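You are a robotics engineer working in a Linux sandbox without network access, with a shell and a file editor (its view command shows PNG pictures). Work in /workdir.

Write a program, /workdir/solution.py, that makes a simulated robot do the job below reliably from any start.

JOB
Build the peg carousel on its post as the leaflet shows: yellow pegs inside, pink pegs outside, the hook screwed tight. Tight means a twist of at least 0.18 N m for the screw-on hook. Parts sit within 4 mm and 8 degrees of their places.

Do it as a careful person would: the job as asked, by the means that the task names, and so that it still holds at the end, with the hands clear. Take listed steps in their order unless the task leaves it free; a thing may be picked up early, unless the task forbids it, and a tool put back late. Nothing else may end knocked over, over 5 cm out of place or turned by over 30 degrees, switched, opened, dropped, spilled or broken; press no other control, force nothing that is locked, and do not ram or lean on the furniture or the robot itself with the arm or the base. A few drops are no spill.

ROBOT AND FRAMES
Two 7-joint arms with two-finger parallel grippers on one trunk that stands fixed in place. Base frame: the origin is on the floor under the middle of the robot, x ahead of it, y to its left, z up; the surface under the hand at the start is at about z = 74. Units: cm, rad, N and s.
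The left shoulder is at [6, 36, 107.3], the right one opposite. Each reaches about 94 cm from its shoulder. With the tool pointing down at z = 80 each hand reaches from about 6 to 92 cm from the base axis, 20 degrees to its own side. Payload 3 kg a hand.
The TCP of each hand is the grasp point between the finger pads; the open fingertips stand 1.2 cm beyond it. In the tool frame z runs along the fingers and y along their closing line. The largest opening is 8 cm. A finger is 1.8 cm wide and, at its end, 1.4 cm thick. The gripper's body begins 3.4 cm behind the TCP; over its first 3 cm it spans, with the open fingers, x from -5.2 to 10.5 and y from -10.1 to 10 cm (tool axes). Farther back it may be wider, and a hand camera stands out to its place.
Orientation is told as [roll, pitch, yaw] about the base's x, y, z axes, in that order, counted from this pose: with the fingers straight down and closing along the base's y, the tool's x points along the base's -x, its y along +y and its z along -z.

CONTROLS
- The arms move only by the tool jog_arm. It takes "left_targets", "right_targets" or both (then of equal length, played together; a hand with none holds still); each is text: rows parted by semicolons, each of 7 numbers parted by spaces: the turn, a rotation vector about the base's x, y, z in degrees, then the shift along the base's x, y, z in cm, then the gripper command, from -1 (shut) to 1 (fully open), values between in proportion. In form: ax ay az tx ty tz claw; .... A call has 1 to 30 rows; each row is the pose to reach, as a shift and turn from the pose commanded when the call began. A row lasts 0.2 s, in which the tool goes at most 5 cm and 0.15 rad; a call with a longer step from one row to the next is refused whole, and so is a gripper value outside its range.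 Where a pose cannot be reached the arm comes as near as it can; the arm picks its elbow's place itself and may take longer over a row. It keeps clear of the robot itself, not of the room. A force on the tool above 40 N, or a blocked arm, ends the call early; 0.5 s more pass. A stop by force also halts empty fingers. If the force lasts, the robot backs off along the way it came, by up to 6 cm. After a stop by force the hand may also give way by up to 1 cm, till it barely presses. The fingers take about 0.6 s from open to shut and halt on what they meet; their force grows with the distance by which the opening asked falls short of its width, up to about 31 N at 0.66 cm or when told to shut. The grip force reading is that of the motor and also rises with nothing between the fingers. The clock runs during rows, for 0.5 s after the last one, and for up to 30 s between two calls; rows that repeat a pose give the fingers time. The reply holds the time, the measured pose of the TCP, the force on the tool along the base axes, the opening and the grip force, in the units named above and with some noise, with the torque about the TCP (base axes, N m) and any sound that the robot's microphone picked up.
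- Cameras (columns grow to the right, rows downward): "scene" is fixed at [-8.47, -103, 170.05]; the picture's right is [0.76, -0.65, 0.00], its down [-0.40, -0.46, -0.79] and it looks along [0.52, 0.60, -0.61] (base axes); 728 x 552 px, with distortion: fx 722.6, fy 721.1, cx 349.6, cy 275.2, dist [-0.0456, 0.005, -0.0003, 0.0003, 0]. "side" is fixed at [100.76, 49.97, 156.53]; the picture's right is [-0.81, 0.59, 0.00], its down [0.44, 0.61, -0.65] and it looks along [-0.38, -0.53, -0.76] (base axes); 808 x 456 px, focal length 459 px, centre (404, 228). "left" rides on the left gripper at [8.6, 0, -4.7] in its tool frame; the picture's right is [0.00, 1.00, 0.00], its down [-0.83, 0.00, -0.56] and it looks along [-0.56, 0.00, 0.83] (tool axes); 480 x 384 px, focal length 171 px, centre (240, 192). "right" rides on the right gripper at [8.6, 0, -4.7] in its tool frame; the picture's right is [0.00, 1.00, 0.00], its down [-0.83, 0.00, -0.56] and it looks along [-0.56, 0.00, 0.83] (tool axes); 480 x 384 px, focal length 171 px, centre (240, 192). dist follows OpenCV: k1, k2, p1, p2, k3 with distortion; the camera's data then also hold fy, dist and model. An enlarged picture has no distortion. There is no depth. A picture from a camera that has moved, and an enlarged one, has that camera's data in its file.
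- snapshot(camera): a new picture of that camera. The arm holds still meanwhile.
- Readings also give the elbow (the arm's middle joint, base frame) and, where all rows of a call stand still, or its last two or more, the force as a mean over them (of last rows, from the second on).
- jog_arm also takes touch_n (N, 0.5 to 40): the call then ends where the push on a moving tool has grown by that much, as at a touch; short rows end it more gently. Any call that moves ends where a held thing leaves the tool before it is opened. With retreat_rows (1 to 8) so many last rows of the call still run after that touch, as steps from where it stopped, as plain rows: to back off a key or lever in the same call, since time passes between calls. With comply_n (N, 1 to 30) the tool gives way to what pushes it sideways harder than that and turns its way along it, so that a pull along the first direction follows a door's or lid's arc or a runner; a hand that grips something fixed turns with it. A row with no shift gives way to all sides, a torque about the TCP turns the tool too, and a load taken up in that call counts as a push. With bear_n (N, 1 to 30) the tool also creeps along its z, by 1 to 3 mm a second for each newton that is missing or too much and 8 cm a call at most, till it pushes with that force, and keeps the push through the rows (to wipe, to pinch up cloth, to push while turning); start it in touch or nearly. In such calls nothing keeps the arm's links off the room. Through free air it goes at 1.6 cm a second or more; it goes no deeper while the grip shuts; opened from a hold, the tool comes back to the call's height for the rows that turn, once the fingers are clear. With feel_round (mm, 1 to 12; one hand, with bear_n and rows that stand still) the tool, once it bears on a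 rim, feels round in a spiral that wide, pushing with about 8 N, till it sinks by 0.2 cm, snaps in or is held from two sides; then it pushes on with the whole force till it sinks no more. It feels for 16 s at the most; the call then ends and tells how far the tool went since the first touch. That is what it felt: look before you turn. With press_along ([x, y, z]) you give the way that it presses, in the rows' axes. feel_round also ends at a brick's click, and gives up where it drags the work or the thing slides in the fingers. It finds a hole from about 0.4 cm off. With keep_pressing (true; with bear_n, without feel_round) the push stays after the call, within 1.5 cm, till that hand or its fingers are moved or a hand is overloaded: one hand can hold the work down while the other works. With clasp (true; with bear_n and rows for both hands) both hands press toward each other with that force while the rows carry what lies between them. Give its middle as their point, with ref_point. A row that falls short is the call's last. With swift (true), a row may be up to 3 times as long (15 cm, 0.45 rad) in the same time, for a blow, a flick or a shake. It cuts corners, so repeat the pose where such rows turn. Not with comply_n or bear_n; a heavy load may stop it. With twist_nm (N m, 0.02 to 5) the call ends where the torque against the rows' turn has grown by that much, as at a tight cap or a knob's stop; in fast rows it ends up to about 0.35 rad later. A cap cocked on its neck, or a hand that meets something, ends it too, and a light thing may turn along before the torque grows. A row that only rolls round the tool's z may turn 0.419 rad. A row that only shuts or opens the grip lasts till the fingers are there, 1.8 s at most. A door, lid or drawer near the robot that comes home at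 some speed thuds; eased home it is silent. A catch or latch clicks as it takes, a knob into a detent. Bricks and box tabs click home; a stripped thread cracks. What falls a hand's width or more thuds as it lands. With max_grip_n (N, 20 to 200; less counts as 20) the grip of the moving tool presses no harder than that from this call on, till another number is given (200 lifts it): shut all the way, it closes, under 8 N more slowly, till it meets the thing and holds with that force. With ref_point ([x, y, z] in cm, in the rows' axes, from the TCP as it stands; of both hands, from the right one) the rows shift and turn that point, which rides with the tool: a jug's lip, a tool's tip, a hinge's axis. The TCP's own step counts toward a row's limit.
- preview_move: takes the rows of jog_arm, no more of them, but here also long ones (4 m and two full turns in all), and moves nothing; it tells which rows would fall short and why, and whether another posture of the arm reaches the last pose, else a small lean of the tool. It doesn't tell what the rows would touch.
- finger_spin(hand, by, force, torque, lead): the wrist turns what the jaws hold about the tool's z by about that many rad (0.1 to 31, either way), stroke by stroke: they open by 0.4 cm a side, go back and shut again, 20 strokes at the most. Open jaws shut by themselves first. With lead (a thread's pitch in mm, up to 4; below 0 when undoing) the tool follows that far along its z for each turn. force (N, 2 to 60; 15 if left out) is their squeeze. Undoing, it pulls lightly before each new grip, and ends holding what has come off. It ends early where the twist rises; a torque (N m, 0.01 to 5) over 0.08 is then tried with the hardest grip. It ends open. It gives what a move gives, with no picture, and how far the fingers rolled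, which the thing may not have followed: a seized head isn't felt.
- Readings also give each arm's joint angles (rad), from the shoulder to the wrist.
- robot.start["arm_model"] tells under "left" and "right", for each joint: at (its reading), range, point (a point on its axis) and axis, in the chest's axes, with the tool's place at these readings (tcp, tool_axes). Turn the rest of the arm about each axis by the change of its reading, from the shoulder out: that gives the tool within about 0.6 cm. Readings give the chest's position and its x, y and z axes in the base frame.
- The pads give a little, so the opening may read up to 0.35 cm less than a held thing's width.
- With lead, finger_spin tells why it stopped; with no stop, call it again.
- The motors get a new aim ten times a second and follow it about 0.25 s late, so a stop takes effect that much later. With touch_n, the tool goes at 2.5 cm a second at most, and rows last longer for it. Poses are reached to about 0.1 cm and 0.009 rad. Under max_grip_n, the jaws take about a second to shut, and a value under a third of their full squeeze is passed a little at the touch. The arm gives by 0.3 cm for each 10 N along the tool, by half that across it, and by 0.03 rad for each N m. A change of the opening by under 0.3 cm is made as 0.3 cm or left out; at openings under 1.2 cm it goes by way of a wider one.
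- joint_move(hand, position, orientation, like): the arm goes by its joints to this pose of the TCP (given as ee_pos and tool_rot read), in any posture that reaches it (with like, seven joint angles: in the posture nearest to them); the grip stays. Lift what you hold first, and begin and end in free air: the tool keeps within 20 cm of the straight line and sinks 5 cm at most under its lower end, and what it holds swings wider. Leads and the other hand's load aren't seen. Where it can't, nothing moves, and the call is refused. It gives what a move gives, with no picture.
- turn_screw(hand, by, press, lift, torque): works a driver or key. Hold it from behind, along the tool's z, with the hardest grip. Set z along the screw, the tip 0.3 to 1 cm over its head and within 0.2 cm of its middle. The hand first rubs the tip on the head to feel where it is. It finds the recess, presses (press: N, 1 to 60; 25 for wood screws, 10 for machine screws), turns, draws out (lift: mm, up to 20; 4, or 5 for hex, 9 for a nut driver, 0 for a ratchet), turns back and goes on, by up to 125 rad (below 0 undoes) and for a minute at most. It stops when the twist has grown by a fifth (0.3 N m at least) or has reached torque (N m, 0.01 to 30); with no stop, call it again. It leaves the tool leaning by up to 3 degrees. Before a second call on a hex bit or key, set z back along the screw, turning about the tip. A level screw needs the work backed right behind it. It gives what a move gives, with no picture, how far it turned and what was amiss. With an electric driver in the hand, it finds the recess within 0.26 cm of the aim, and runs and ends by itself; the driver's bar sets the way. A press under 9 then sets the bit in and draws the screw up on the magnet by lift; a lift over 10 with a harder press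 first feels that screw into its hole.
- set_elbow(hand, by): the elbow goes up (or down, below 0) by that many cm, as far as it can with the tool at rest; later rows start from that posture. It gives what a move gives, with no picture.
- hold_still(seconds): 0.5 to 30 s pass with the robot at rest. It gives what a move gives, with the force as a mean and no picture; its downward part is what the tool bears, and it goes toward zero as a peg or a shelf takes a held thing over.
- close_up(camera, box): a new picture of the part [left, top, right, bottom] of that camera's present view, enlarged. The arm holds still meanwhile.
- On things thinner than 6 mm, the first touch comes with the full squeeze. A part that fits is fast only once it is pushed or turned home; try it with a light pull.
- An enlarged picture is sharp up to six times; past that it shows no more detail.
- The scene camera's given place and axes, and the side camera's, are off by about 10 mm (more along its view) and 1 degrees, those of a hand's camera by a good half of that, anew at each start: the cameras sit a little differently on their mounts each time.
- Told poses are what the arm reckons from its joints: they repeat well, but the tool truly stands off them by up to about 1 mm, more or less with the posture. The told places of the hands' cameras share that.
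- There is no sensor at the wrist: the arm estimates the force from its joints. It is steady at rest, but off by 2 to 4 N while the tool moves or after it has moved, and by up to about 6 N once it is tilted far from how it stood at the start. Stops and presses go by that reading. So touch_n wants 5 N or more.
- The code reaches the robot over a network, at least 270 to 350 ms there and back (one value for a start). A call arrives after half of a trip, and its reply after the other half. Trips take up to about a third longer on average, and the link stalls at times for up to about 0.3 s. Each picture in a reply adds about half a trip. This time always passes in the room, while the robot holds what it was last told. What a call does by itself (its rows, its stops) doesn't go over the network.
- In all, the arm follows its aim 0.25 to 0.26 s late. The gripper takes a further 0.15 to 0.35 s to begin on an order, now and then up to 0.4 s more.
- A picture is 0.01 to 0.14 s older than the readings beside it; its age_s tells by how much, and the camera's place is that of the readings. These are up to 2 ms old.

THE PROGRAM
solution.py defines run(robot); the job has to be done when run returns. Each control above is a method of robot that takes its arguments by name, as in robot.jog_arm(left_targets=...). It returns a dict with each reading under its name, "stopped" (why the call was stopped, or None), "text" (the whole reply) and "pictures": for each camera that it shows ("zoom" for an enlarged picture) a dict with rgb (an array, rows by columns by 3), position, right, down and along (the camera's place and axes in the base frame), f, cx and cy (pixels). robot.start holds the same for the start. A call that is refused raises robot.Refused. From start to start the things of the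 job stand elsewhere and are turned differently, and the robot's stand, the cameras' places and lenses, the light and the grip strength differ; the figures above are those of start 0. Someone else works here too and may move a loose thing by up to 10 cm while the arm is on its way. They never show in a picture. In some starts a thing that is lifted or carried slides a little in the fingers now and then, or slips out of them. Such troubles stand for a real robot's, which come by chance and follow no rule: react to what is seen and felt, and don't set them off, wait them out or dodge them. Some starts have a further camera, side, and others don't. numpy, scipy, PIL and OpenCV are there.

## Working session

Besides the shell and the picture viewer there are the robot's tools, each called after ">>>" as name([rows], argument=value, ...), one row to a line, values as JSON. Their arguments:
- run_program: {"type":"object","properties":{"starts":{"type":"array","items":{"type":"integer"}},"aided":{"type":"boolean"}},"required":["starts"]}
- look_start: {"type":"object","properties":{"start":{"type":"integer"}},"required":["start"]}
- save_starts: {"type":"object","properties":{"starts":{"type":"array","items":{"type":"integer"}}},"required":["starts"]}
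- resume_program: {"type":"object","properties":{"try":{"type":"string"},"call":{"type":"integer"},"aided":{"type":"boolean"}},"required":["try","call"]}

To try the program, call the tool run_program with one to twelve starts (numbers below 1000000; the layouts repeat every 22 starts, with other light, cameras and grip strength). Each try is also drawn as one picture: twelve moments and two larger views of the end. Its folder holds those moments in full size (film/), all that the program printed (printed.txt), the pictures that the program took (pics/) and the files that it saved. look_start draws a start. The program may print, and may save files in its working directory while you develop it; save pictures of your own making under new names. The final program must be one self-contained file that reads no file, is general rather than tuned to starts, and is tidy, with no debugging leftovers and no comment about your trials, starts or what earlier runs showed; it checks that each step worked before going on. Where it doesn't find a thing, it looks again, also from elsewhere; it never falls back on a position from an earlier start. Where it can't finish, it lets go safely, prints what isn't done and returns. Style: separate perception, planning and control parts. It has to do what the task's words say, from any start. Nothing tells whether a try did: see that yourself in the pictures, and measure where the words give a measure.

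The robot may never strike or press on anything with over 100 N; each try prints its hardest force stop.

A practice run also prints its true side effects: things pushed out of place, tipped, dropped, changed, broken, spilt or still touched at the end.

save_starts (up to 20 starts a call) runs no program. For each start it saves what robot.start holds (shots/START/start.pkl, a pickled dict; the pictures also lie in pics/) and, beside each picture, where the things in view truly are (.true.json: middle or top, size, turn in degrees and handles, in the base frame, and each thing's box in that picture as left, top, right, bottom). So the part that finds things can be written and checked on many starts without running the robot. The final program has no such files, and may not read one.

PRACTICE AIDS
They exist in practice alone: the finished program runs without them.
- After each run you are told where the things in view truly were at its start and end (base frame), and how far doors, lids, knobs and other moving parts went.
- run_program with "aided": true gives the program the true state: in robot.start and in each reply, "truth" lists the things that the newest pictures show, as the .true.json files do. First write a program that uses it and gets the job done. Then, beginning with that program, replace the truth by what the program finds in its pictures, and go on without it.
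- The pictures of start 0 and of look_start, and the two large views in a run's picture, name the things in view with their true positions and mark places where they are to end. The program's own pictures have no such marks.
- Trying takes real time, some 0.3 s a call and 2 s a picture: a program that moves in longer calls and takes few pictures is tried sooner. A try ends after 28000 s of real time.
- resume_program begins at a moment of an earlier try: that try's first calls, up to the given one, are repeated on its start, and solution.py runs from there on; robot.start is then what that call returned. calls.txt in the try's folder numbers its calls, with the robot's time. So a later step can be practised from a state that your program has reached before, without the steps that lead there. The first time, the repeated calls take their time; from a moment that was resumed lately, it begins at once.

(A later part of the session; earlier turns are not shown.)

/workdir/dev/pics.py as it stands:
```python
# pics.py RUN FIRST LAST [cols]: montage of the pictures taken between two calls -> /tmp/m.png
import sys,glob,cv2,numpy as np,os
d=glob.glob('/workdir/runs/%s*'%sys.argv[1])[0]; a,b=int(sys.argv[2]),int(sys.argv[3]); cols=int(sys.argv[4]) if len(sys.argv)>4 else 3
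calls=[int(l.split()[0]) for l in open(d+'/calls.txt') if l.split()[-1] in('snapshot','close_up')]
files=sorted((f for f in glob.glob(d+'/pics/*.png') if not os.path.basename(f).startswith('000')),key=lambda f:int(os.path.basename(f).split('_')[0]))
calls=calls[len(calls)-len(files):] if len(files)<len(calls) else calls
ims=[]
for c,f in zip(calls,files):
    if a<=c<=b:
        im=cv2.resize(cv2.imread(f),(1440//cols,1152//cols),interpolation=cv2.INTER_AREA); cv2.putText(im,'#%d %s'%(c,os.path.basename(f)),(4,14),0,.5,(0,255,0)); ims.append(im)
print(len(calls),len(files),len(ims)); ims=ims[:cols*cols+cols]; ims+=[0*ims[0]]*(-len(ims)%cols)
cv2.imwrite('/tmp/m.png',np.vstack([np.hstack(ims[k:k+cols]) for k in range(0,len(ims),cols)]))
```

View /workdir/runs/037_start106/film.png

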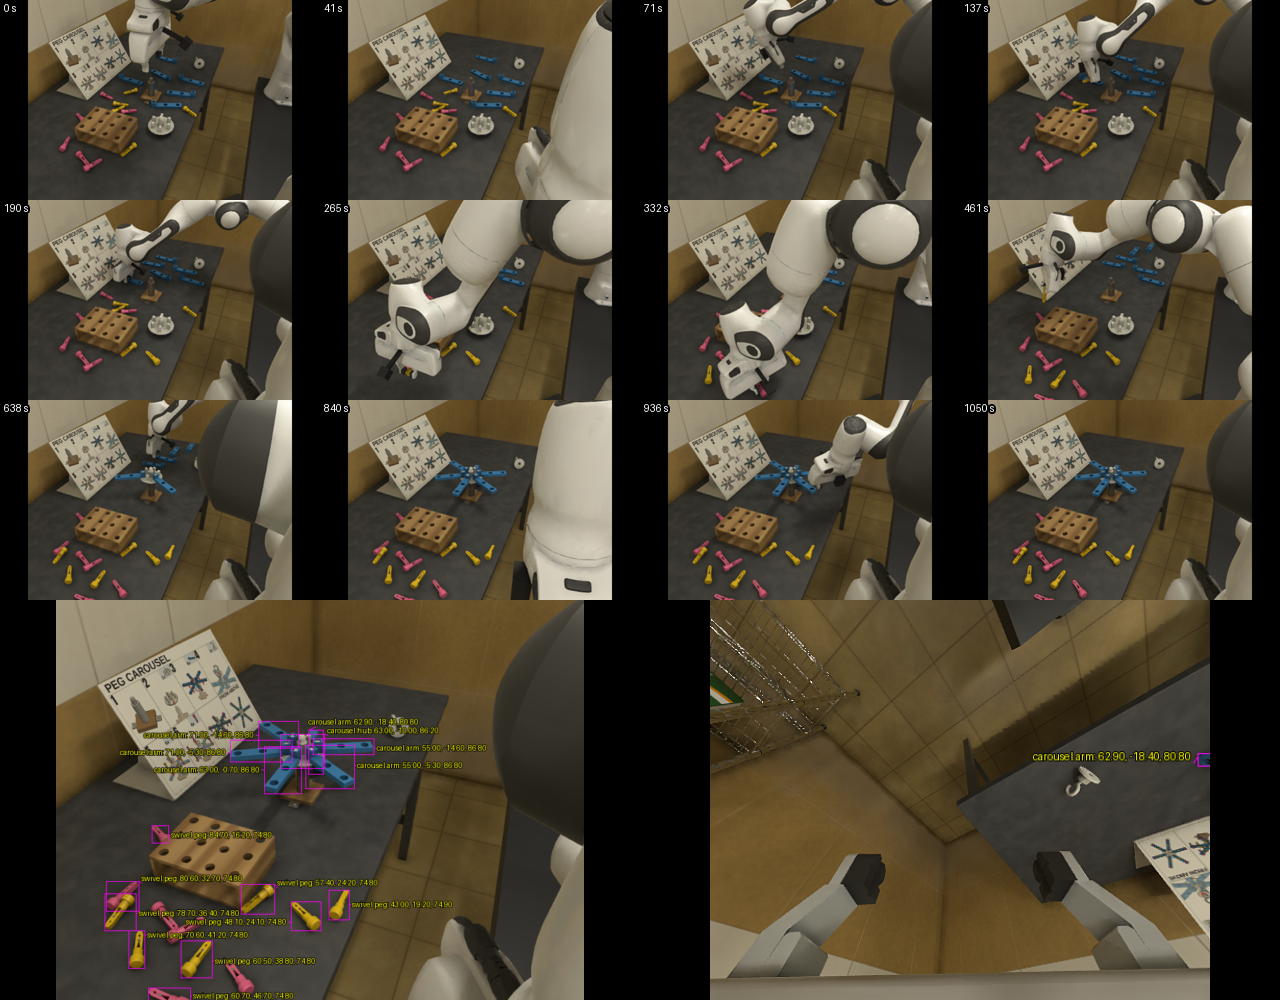

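```bash
cd /workdir && python3 dev/pics.py 037_start106 399 416 3; sed -n 398,416p runs/037_start106/calls.txt | cut -c1-200; cat dev/pv.py
```

```text
152 152 6
398 750.9 s preview_move
399 755.3 s jog_arm
400 755.7 s close_up
401 757.2 s jog_arm
402 757.6 s close_up
403 759.0 s jog_arm
404 759.4 s close_up
405 760.9 s jog_arm
406 763.5 s jog_arm
407 763.9 s close_up
408 766.0 s jog_arm
409 767.7 s jog_arm
410 768.7 s jog_arm
411 769.1 s close_up
412 770.4 s preview_move
413 776.6 s jog_arm
414 777.0 s close_up
415 778.6 s preview_move
416 781.0 s jog_arm
# perception harness on saved runs (no stubs)
import sys,time,pickle,glob as _g
exec(open('/workdir/dev/x.py').read())
exec(open('/workdir/dev/trace.py').read())
L=[]; log=lambda *a:L.append(a[0])
import re
def ags(): r=' '.join(re.search(r'agree 0?(\S+)',l).group(1) for l in L if 'agree' in l); L.clear(); return r
def at(run,call=None):
    """the job as it stood at a move boundary of a run"""
    ss=states(run); d=ss[-1] if call is None else [s for s in ss if s['call']==call][-1]
    job=Job(Fake(int(run.split('start')[1])%22)); thaw(job,d); job.worker.rig.reading=d['reading']; return job
def show(job,kinds_=None):
    for t in job.scene.things:
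        if kinds_ is None or t.kind in kinds_: print(' ',t.kind,t.state,np.round(t.middle,2),'z-axis',np.round(t.at[:3,2],2),'yaw %.1f'%np.degrees(yaw_of(t.at)))
def pic(run,call,job,hand,opening=8.0):
    """the picture of that call as a View"""
    import glob,os,json
    d=glob.glob('/workdir/runs/%s*'%run)[0]
    calls=[int(l.split()[0]) for l in open(d+'/calls.txt') if l.split()[-1] in('snapshot','close_up')]
    files=sorted((f for f in glob.glob(d+'/pics/*.png') if not os.path.basename(f).startswith('000')),key=lambda f:int(os.path.basename(f).split('_')[0]))
    f=dict(zip(calls[len(calls)-len(files):],files))[call]
    p={k:np.array(v) if isinstance(v,list) else v for k,v in json.load(open(f[:-4]+'.json')).items()}; p['rgb']=cv2.imread(f)[...,::-1].copy()
    v=View(p,job.worker.rig.cameras[hand],[])
    m=v.told@inverse(CAMERA_MOUNT); v.blockers=[Thing('gripper',gripper_shape(opening,False),m)]
    return v
```

View /tmp/m.png

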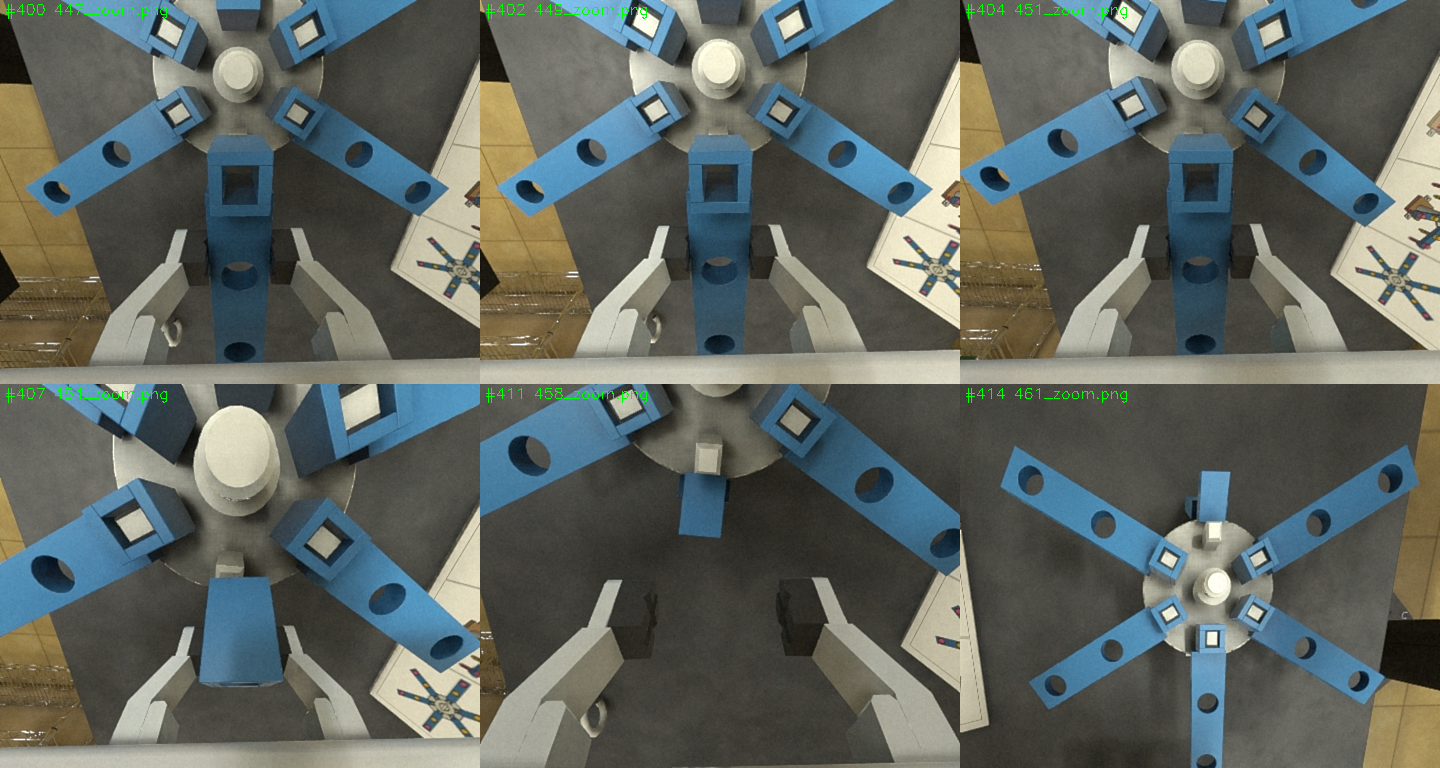

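```bash
cd /workdir && cat src/d_find.py
```

```text
# ======================================================================================================================
# Perception, part 2: finding the things on the table and keeping track of them
# ======================================================================================================================

TABLE = 74.0


def resting(shape, down, play=0.0):
    """The pose on the table with that side of the shape down, after it has tipped by up to `play` along its z."""
    down = unit(down)
    downs = unit(down + np.tan(np.linspace(-play, play, 201))[:, None] * unit(Z - down * down[2]))
    heights = ((shape.corners - shape.middle) @ downs.T).max(0)
    axes = frame(-downs[heights.argmin()], Z if abs(down[2]) < 0.9 else X).T
    return pose(Z * (TABLE + heights.min()) - axes @ shape.middle, axes)


@dataclass(eq=False)
class Kind:
    """How to find things of one kind: how many there are, what shows their colour, and how they may rest."""
    name: str
    shape: Shape
    colour: str
    count: int
    anchor: tuple
    step: float
    headings: np.ndarray
    room: np.ndarray
    usual: list
    rare: list = ()
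    play: float = 0.12
    rolls: tuple = ()
    coloured: np.ndarray = None
    inset: float = -2.0
    doubt: float = 0.0

    def __post_init__(self):
        self.coloured = self.shape.core if self.coloured is None else self.coloured

    def surround(self, rest):
        """Points on the ground round a thing that rests so, in its own frame."""
        corners = apply(rest, self.shape.corners)
        floor, ways = corners[:, 2].min(), polygon(24)
        foot = corners[corners[:, 2] < floor + 8, :2]
        ring = foot[(foot @ ways.T).argmax(0)] + 1.2 * ways
        lengths = np.r_[0, np.linalg.norm(np.roll(ring, -1, axis=0) - ring, axis=1).cumsum()]
        even = [np.interp(all_round(32) / (2 * np.pi) * lengths[-1], lengths, np.r_[line, line[0]]) for line in ring.T]
        ring = np.column_stack([*even, np.full(32, floor)])
        return apply(inverse(rest), ring[ring[:, 0] < 0] if self.name == "leaflet" else ring)


@lru_cache(None)
def kinds():
    def rolled(shape, angles, lean=0.0):
        return [resting(shape, heading(angle) + lean * Z, 0.45) for angle in angles]

    upright, lying = [pose(Z * TABLE)], rolled(PEG, [np.pi / 2])
    propped = [twisted(lying[0], np.r_[Z * lift, Y * tilt], Z * (TABLE + 0.8)) for lift, tilt in ((0.7, 0.25), (0.7, -0.25), (1.2, 0))]
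    peg = dict(anchor=(0, 0, -2.2), step=0.4, headings=all_round(24), room=LYING, usual=lying,
               rare=[*propped, resting(PEG, Z)], rolls=(0.8, 1.57, 2.35))
    return {kind.name: kind for kind in [
        Kind("leaflet", LEAFLET, "white", 1, (1.5, 0, 3), 1.2, np.linspace(-0.25, 0.25, 11), STANDING, upright, play=0.05, inset=6),
        Kind("rack", RACK, "wood", 1, (0, 2.5, 5.5), 1.0, all_round(24, 0.5), STANDING, upright, inset=6, doubt=0.1),
        Kind("post", POST, "wood", 1, (3, 3, 0.5), 0.6, all_round(24), STANDING, upright, rolls=(np.pi / 2,),
             coloured=Shape([PLATE], [rim(polygon(8) * 2.4, 0, 0, 0)]).core, inset=8, doubt=0.1),
        Kind("hub", HUB, "white", 1, (0, 0, 2.7), 0.5, all_round(24), LYING, upright,
             [*rolled(HUB, [0, np.pi / 6], 1.0), *rolled(HUB, [0], -1.0), resting(HUB, 0.55 * heading(np.pi / 6) + Z)], 0.55),
        Kind("arm", ARM, "blue", 6, (8, 0, 0.6), 0.5, all_round(48), LYING, upright,
             [resting(ARM, Y), resting(ARM, -Y), resting(ARM, Z + 0.14 * X)]),
        Kind("hook", HOOK, "white", 1, (0, 0, 1.4), 0.45, all_round(24), LYING, rolled(HOOK, all_round(8)) + upright),
        Kind("yellow peg", PEG, "yellow", 6, **peg),
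        Kind("pink peg", PEG, "pink", 6, **peg)]}


def table_grey(view):
    """The camera's colour for the table, which fills most of the picture right below it."""
    places = np.array(list(itertools.product(np.arange(0, 22.0, 0.5), np.arange(-18, 18.0, 0.5), [0])))
    colours = sample(view.blurred(1.4), view.project(places + (*view.eye[:2], TABLE))[0])
    shares = colours / (colours.sum(1, keepdims=True) + 1)
    plain = colours[np.abs(shares - 1 / 3).max(1) < 0.075]
    return np.median(plain[plain.sum(1) <= np.percentile(plain.sum(1), 75)], axis=0)


def sighting(thing, view, others):
    """The share of the thing that the view takes in, and the share of that which shows the thing's colour."""
    points = apply(thing.at, kinds()[thing.kind].coloured)
    seen = view.frames(points)
    seen[seen] = ~view.blocked(points[seen], [other for other in others if other is not thing])
    return seen.mean(), sample(view.colour(thing.colour), view.project(points[seen])[0]).mean() if seen.any() else 0.0


def best_views(thing, views, others, count):
    """The views that show the thing best."""
    def worth(view):
        seen, shown = sighting(thing, view, others)
        return (seen > 0.3 and shown > 0.45) * seen ** 2 * shown * np.sqrt(view.f) / np.linalg.norm(thing.middle - view.eye)

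    return [view for score, view in sorted(((worth(view), view) for view in views), key=lambda pair: -pair[0])[:count] if score]


class Search:
    """The search of some pictures for things that the known ones don't explain. Parts may lie on the post's plate."""

    def __init__(self, views, known):
        self.views, self.known = views, list(known)
        covers = [Thing(thing.kind, POST_BUT_PLATE, thing.at) if thing.shape is POST else thing for thing in known]
        self.weights = [view.sharpness(TABLE) * ~(view.cover(view.blockers, 3) | view.cover(covers, 2)) for view in views]

    def add(self, thing):
        self.known.append(thing)
        self.weights = [weight * ~view.cover([thing], 2) for view, weight in zip(self.views, self.weights)]

    def evidence(self, *colours):
        """For each view, its weighted say on these colours as the real part and the weight as the imaginary part."""
        def shown(view, names):
            return sum((view.colour(name) for name in names), np.float32(0)).clip(0, 1)

        covers = ("white", *VIVID) if colours == ("wood",) else ()
        return [np.pad(weight * (1 - shown(view, covers)) * (shown(view, colours) + np.complex64(1j)), 1)
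                for view, weight in zip(self.views, self.weights)]

    def fused(self, evidence, poses, points):
        """What the views together say of each point for each pose; a half where none of them sees it."""
        total = sum(view.look_up(image, poses, points) for view, image in zip(self.views, evidence))
        return (total.real + 0.02) / (total.imag + 0.04)

    def candidates(self, kind, rests, places):
        """Poses at which the thing's colour fills its outline, with the share of table round each and its rest's number."""
        inside, outside = self.evidence(kind.colour), self.evidence("grey", *VIVID)
        found = [(np.empty((0, 4, 4)), np.empty(0), np.empty(0))]
        for number, rest in enumerate(rests):
            seeds = places[self.fused(inside, pose(Z * apply(rest, kind.anchor)[2])[None], places)[0] > 0.55]
            ring = kind.surround(rest)
            for angle in kind.headings:
                poses = np.tile(turn(Z * angle) @ rest, (len(seeds), 1, 1))
                poses[:, :2, 3] = seeds[:, :2] - poses[:, :2, :3] @ kind.anchor
                poses = poses[self.fused(inside, poses, kind.coloured[:10]).mean(1) > 0.45]
                found.append((poses, self.fused(outside, poses, ring).mean(1), np.full(len(poses), number)))
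        return (np.concatenate(column) for column in zip(*found))

    def find(self, kind, rests, places, most, view_count):
        """Further things of that kind, best first."""
        poses, around, numbers = self.candidates(kind, rests, places)
        found, failures = [], 0
        while len(found) < most and len(poses) and failures < 3:
            filled = self.fused(self.evidence(kind.colour), poses, kind.coloured).mean(1)
            scores = filled - 0.4 * (1 - around)
            likely = (filled > 0.6 - kind.doubt) & (scores > 0.45 - kind.doubt)
            poses, around, numbers, scores = poses[likely], around[likely], numbers[likely], scores[likely]
            groups = [(np.flatnonzero(numbers == number), 1 + (len(rests) < 6)) for number in range(len(rests))]
            best = sorted({index[k] for index, count in [(np.arange(len(poses)), 4), *groups]
                           for k in distinct(poses[index], scores[index], kind.shape, 0.4 * kind.shape.radius, count)})
            tries = [self.judged(kind, poses[k], scores[k], view_count) for k in best]
            worth, thing = max(tries, key=lambda trial: trial[0], default=(0, None))
            if worth > 0.6 - kind.doubt:
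                self.add(thing)
                found.append(thing)
            elif best:
                middles = poses[:, :3, :3] @ kind.shape.middle + poses[:, :3, 3]
                untried = np.linalg.norm(middles[:, None] - middles[best], axis=2).min(1) > 0.5 * kind.shape.radius
                poses, around, numbers, failures = poses[untried], around[untried], numbers[untried], failures + 1
        return found

    def judged(self, kind, at, score, view_count):
        thing = Thing(kind.name, kind.shape, at, kind.colour)
        thing.views = best_views(thing, self.views, self.known, view_count)
        if not thing.views:
            return 0.0, thing
        others = near(thing, self.known, 12)
        agreement = locate(thing, thing.views, 1.3 * kind.step, kind.play, kind.room, others, rolls=kind.rolls)
        if kind.shape.rolls and len(thing.views) > 1:
            propped = thing.moved(thing.at)
            fit([propped], thing.views, [LEANING], (0.7, 0.4, 0.2, 0.1), others)
            agreement, thing.at = max((agreement, thing.at), (edge_agreement(propped, thing.views, others) - 0.03, propped.at),
                                      key=lambda option: option[0])
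        return 0.75 * agreement + 0.25 * score - 0.3 * intrusion(thing, others), thing


def near(thing, things, within):
    """The other things that may come within that distance of a thing."""
    return [other for other in things if other is not thing
            and np.linalg.norm(other.middle - thing.middle) < within + other.shape.radius + thing.shape.radius]


def intrusion(thing, others):
    """How much deeper the thing would reach into the others than errors of measuring explain."""
    return max([0, *(-0.2 - other.distance(apply(thing.at, thing.shape.core)).min() for other in others)])


def rivals(part):
    """The ways of resting on the table in which the part would look much the same from above."""
    def bearing(at):
        return np.arctan2(*at[1::-1, 0 if part.shape is ARM else 2])

    kind = kinds()[part.kind]
    poses = [turn(Z * (bearing(part.at) - bearing(rest))) @ rest for rest in (*kind.usual, *kind.rare)]
    return [part.moved(shifted(at, (part.middle - apply(at, part.shape.middle)) * (1, 1, 0))) for at in poses]


def shows_colour(thing, views, others):
    return thing.colour not in VIVID or max(sighting(thing, view, others)[1] for view in views) > 0.45


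class Table:
    """The table's outline, from where the pictures show its grey."""

    def __init__(self, views):
        search = Search(views, [])
        xs, ys = np.arange(15.0, 125), np.arange(-100.0, 100)
        cells = np.array(list(itertools.product(xs, ys, [TABLE])))
        grey = search.fused(search.evidence("grey", *VIVID), pose()[None], cells).reshape(len(xs), len(ys)) > 0.7
        grey = cv2.morphologyEx(grey.astype(np.uint8), cv2.MORPH_OPEN, np.ones((5, 5), np.uint8))
        _, labels, stats, _ = cv2.connectedComponentsWithStats(grey)
        cells = cells[((stats[labels, cv2.CC_STAT_AREA] > 400) & (grey > 0)).ravel(), :2]
        self.low, self.high = np.percentile(cells, (0.3, 99.7), axis=0)

    def margin(self, points):
        """How far inside the outline the points lie."""
        return np.minimum(points[..., :2] - self.low, self.high - points[..., :2]).min(-1)

    def places(self, step, margin):
        xs, ys = (np.arange(low + margin, high - margin, step) for low, high in zip(self.low, self.high))
        return np.stack(np.meshgrid(xs, ys, [0.0]), -1).reshape(-1, 3)


class Scene:
    """What is known of the table and the things."""
    FIXTURES = ("leaflet", "rack", "post")

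    def __init__(self):
        self.things, self.lost, self.table = [], [], None

    def of(self, kind, state=None):
        return [thing for thing in self.things if thing.kind == kind and state in (None, thing.state)]

    def the(self, kind):
        return self.of(kind)[0]

    def present(self):
        return [thing for thing in self.things if thing.state != "held"]

    def forget(self, thing):
        self.things.remove(thing)
        self.lost += [thing.moved(thing.at)] * (thing.state != "held")

    def obstacles(self):
        """What is present, and the things that were lost sight of, where they may still be."""
        self.lost = [thing for thing in self.lost if self.missing([thing.kind])]
        return self.present() + self.lost

    def loose_parts(self):
        return [thing for thing in self.things if thing.state == "loose" and thing.kind not in self.FIXTURES]

    def free_places(self, kind):
        """The places on the carousel so far that wait for a part of that kind, each as its carrier and a pose on that."""
        fitting, taken = FITTINGS[kind], [part.at[:3, 3] for part in self.of(kind, "mounted")]
        carriers = self.of(fitting.carrier, None if fitting.carrier in self.FIXTURES else "mounted")
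        return [(carrier, place) for carrier in carriers for place in fitting.places
                if all(np.linalg.norm((carrier.at @ place)[:3, 3] - other) > 2 for other in taken)]

    @staticmethod
    def stands_in(part, other):
        """Whether the part is upright in a hole of the other thing, or on a pin of it."""
        return part.at[2, 2] > 0.95 and part.middle[2] > TABLE + 3 and (other.kind in ("rack", "post") or other.state == "mounted")

    def lack(self, kind):
        return kind.count - len(self.of(kind.name))

    def missing(self, names=None):
        return [kind for kind in kinds().values() if self.lack(kind) > 0 and (names is None or kind.name in names)]

    def open_places(self, step, margin):
        """A grid over the table, but for what lies under or behind the leaflet."""
        places = self.table.places(step, margin)
        for leaflet in self.of("leaflet"):
            ahead, aside, _ = apply(inverse(leaflet.at), places).T
            places = places[(ahead < -1.2) | (np.abs(aside) > LEAFLET_WIDTH / 2 + 1.2 + 0.4 * ahead)]
        return places

    def discover(self, views, names=None, view_count=3):
        """Looks for the things that are not accounted for: on the carousel, then as they mostly rest, then as they seldom do."""
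        if self.of("hub", "mounted"):
            self.find_mounted(views)
        if not self.missing(names):
            return
        search = Search(views, self.present())
        for seldom in (False, True):
            for kind in self.missing(names):
                if kind.shape is PEG and not seldom:
                    self.find_pegs_in_holes(search, kind, self.carousel_holes(kind))
                places = self.open_places(kind.step, kind.inset)
                self.things += search.find(kind, kind.rare if seldom else kind.usual, places, self.lack(kind), view_count)
                if kind.shape is PEG and not seldom:
                    self.find_pegs_in_holes(search, kind, self.rack_holes())

    def find_mounted(self, views):
        """Looks for missing parts other than pegs in their places."""
        for kind in self.missing(["hub", "arm", "hook"]):
            for carrier, place in self.free_places(kind.name):
                part = Thing(kind.name, kind.shape, carrier.at @ place, kind.colour, state="mounted")
                best = best_views(part, views, self.present(), 2) if self.lack(kind) else []
                if best and (self.see_on_stud(part, best) if kind.shape is HOOK
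                             else self.sits_home(part, carrier, place, best)):
                    self.things.append(part)

    def rack_holes(self):
        return [(rack, rack.at @ pose(hole + Z * PEG_IN_RACK), "loose") for rack in self.of("rack") for hole in RACK_HOLES]

    def carousel_holes(self, kind):
        return [(arm, arm.at @ place, "mounted" if name == kind.name else "loose")
                for name in ("yellow peg", "pink peg") for arm, place in self.free_places(name)]

    def find_pegs_in_holes(self, search, kind, holes):
        """Each hole is given as its carrier, a peg's pose in it and that peg's state."""
        if not holes or not self.lack(kind):
            return
        head = PEG.core[PEG.core[:, 2] > -PEG_HEAD]
        standing = [thing for thing in search.known if thing.shape is not RACK and thing.shape is not ARM]
        over = Search(search.views, [thing for thing in standing if thing.middle[2] > TABLE + 3])
        for carrier, at, state in holes:
            free = all(thing.distance(apply(at, head)).min() > 0 for thing in search.known if thing is not carrier)
            if free and self.lack(kind) and over.fused(over.evidence(kind.colour), at[None], head).mean() > 0.7:
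                peg = Thing(kind.name, PEG, at, kind.colour, state=state)
                peg.views = best_views(peg, search.views, [], 3) or search.views[-1:]
                fit([peg], None, [leeway((0.1, 0.1, 0.3), (0.02, 0.02, 0.1))], (0.4, 0.2, 0.1), search.known)
                if edge_agreement(peg, peg.views, search.known, 0.12) > 0.55:
                    search.add(peg)
                    self.things.append(peg)

    def discover_aloft(self, views):
        """Looks for missing parts on the post, and on top of the carousel's arms and of the rack."""
        self.find_mounted(views)
        for shelves, height in ((self.of("rack"), RACK_TOP), (self.of("arm", "mounted"), ARM_THICKNESS)):
            for kind in self.missing(FITTINGS) if shelves else ():
                top = np.mean([shelf.at[2, 3] for shelf in shelves]) + height
                places = self.table.places(kind.step, 0)
                places = places[np.min([shelf.distance(places + Z * top) for shelf in shelves], axis=0) < 2.5]
                search = Search(views, [thing for thing in self.present() if thing not in shelves and thing.shape is not POST])
                rests = [shifted(rest, Z * (top - TABLE)) for rest in kind.usual]
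                self.things += search.find(kind, rests, places, self.lack(kind), 3)

    def adjust(self, views, cameras, reaches):
        """Fits how the cameras sit on their mounts, along with the things that the views share."""
        things = [thing for thing in self.things if thing.kind != "leaflet"]
        for thing in things:
            thing.views = best_views(thing, views, self.things, len(views)) or thing.views
        rooms = [LEANING if thing.shape.rolls and len(thing.views) > 2 else kinds()[thing.kind].room for thing in things]
        fit(things, None, rooms, reaches, self.of("leaflet"), cameras)

    def sightings(self, views, shift):
        """Where each view by itself shows the rack, the post and the arms."""
        found = []
        for view, thing in itertools.product(views, self.of("rack") + self.of("post") + self.of("arm")):
            others = near(thing, self.things, 10)
            if sighting(thing, view, others)[0] > 0.7 and view.f / np.linalg.norm(thing.middle - view.eye) > 3:
                trial = thing.moved(thing.at)
                if locate(trial, [view], shift, 0.03, leeway((1, 1, 0.6), (0.01, 0.01, 0.1)), others) > 0.7:
                    found.append((thing, view, trial.at))
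        return found

    def calibrate(self, views, cameras):
        """Learns the cameras' true places from the fixtures and the arms, and then from all that is found with them."""
        reconcile(self.sightings(views, 2.4), cameras)
        self.discover(views, ["arm"], 1)
        reconcile(self.sightings(views, 1.2), cameras)
        self.adjust(views, cameras, (0.25, 0.15))
        self.things = self.of("rack") + self.of("post")
        self.discover(views)
        post = self.the("post")
        locate(post, post.views[:3], 0.15, 0.02, STANDING, near(post, self.things, 10), rolls=kinds()["post"].rolls)
        self.adjust(views, cameras, (0.15, 0.12))

    def whereabouts(self, middle, spread):
        """Places on the table where parts may lie, weighted by their nearness to a point."""
        rack, places = self.the("rack"), self.open_places(2.5, 0) + Z * (TABLE + 0.8)
        places = places[(rack.distance(places + Z * 4.8) > 1.5) & (places[:, 0] < self.the("leaflet").at[0, 3] + 4)]
        ways = polygon(40)
        along_rack = ways / np.abs(ways / np.add(RACK_HALF, 1)).max(1, keepdims=True)
        places = np.vstack([places, apply(rack.at, np.column_stack([along_rack, np.full(len(ways), 0.8)]))])
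        return places, 1 / (1 + (np.linalg.norm((places - middle)[:, :2], axis=1) / spread) ** 4)

    def suspicion(self, views, places):
        """From 0 to 1, whether a missing part may lie at each place, for all that the views show."""
        search = Search(views, self.present())
        colours = search.evidence(*{kind.colour for kind in self.missing()})
        shown = search.fused(colours, pose()[None], places)[0] if views else 0.5
        return shown * (np.min([thing.distance(places) for thing in self.present()], axis=0) > 0.3)

    def refit(self, thing, views, shift, angle, room, also=(), without=None, enough=0.68, pivot=None):
        """Looks for the thing close to where it should be, and moves it there if it is seen. Gives how well, or 0."""
        others = [other for other in (*near(thing, self.present(), 20), *also) if other is not without]
        over_table = lowest(thing.at[None], thing.shape.corners)[0] - TABLE
        trial = thing.moved(shifted(thing.at, -Z * over_table * (over_table < 0.4)))
        agreement = locate(trial, views, shift, angle, room, others, pivot, kinds()[thing.kind].rolls * thing.shape.rolls)
        if agreement < enough or not shows_colour(trial, views, others):
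            return 0.0
        thing.at, thing.views = trial.at, views
        return agreement

    def identify(self, part, view):
        """Settles from a close picture how a loose part lies, trying all ways in case of doubt. Tells whether it could."""
        def fitted(trial, room=PROPPED, shift=1.0):
            return self.refit(trial, [view], shift, 0.25, room, without=part, enough=0.4) - 0.3 * intrusion(trial, others), trial

        kind, others = kinds()[part.kind], near(part, self.present(), 20)
        tries = [fitted(part.moved(part.at))]
        if tries[0][0] < 0.92:
            places = self.table.places(kind.step, kind.inset)
            places = places[np.linalg.norm((places - part.middle)[:, :2], axis=1) < part.shape.radius + 2]
            found = Search([view], others).find(kind, [*kind.usual, *kind.rare], places, 1, 1)
            tries += [fitted(trial) for base in (part, *found) for trial in rivals(base)]
            for _, trial in sorted(tries, key=lambda option: -option[0])[:4]:
                agreement, leaning = fitted(trial.moved(trial.at), LEANING, 0.3)
                touching = any(other.distance(leaning.skin()).min() < 0.3 for other in others)
                tries += [(agreement - 0.03, leaning)] * int(touching and leaning.skin()[:, 2].min() > TABLE - 0.3)
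        agreement, best = max(tries, key=lambda option: option[0])
        part.sure = agreement > 0.68
        if part.sure:
            part.at, part.views = best.at, [view]
        return part.sure

    def turn_mounted(self, angle, but=None):
        """Notes that the carousel has turned anticlockwise within its play on the post."""
        axis = self.the("hub").at[:3, 3]
        for part in (thing for thing in self.things if thing.state == "mounted" and thing is not but):
            part.at = twisted(part.at, np.r_[0, 0, 0, Z * angle], axis)

    def see_arm(self, arm, views, also=()):
        """Refits a mounted arm, which may have turned with the carousel. Tells whether it is seen."""
        return bool(self.refit(arm, views, 0.3, 0.15, CARRYING, also, pivot=pose(self.the("hub").at[:3, 3])))

    def see_carrier(self, carrier, views, part):
        """Refits what the part goes on, as far as the views show that, and with it the rest of the carousel."""
        before, also = carrier.at, [part] * (part not in self.present())
        if max(sighting(carrier, view, [*also, *self.present()])[0] for view in views) < 0.3:
            return
        if carrier.shape is not ARM:
            self.refit(carrier, views, 0.55, 0.08, CARRYING, also)
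        elif self.see_arm(carrier, views, also):
            old, new = (complex(*(apply(at, X * ARM_END) - self.the("hub").at[:3, 3])[:2]) for at in (before, carrier.at))
            self.turn_mounted(np.angle(new / old), carrier)

    def sits_home(self, part, carrier, place, views):
        """Whether the views show the part in its place on a carrier. It is looked for there, and where it was thought to be."""
        home = spun(carrier.at @ place, part.at) if part.shape.rolls else carrier.at @ place
        for trial in (part.moved(part.at), part.moved(home)) if views else ():
            if self.refit(trial, views, 0.4, 0.1, SETTLING, without=part, enough=0.52 if part.shape is PEG else 0.68):
                part.at, part.views = trial.at, views
                far, angle = gap(spun(part.at, home) if part.shape.rolls else part.at, home)
                if far < 0.55 and angle < 0.14:
                    return True
        return False

    def see_on_stud(self, hook, views):
        """Settles how a mounted hook is turned and how far down it is. Tells whether it is seen on the hub's stud."""
        tries = [hook.moved(spun(self.the("hub").at @ pose(Z * height), hook.at) @ turn(Z * spin))
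                 for height in (HUB_SHOULDER, HOOK_CAUGHT - 0.2) for spin in all_round(12)]
        agreements = [self.refit(trial, views, 0.2, 0.05, SCREWING, without=hook) for trial in tries]
        if max(agreements):
            hook.at = tries[np.argmax(agreements)].at
        return max(agreements) > 0

    def true_place(self, arm):
        """Where a mounted arm would be if it had no play on its pin, and the hub none on the post."""
        hub = self.the("post").at @ FITTINGS["hub"].places[0]
        hub[:2, 3] = np.mean([each.at[:2, 3] for each in self.of("arm", "mounted")], axis=0)
        return min((hub @ place for place in FITTINGS["arm"].places), key=lambda at: gap(at, arm.at)[1])

    def aside(self, arm):
        """How far a mounted arm's outer hole is anticlockwise of its true place."""
        return apply(inverse(self.true_place(arm)) @ arm.at, X * ARM_HOLES["pink"])[1]

    def twist_on_post(self):
        """By what angle the carousel as a whole stands anticlockwise of its true place."""
        return np.mean([self.aside(arm) for arm in self.of("arm", "mounted")]) / (HUB_PIN_RADIUS + ARM_HOLES["pink"])

    def see_in_hand(self, part, tool, views):
        """The same for a held part, which can only have slid and swung between the pads."""
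        trial, room = part.moved(part.at), leeway((0.6, 0.08, 0.6), (0.04, 0.25, 0.03), tool[:3, :3])
        agreement = locate(trial, views, 1.8, 0.4, room, pivot=tool @ turn(X * np.pi / 2), rolls=kinds()[part.kind].rolls)
        if agreement > 0.6:
            part.at = trial.at
        return agreement > 0.6

    def review(self, view, also=()):
        """Takes in a new picture: follows what has shifted, forgets what is gone and finds it anew."""
        for thing in [*self.loose_parts(), *self.of("rack")]:
            others = [*near(thing, self.present(), 20), *also]
            seen, shown = sighting(thing, view, others)
            sharp = view.f / np.linalg.norm(thing.middle - view.eye) > 3.5
            if seen < 0.6 or not sharp or (shown > 0.5 and edge_agreement(thing, [view], others, 0.15) > 0.62):
                continue
            if not self.refit(thing, [view], 1.8, 0.35, kinds()[thing.kind].room, also) and (shown < 0.45 or seen > 0.9):
                self.forget(thing)
        self.discover([view])
```

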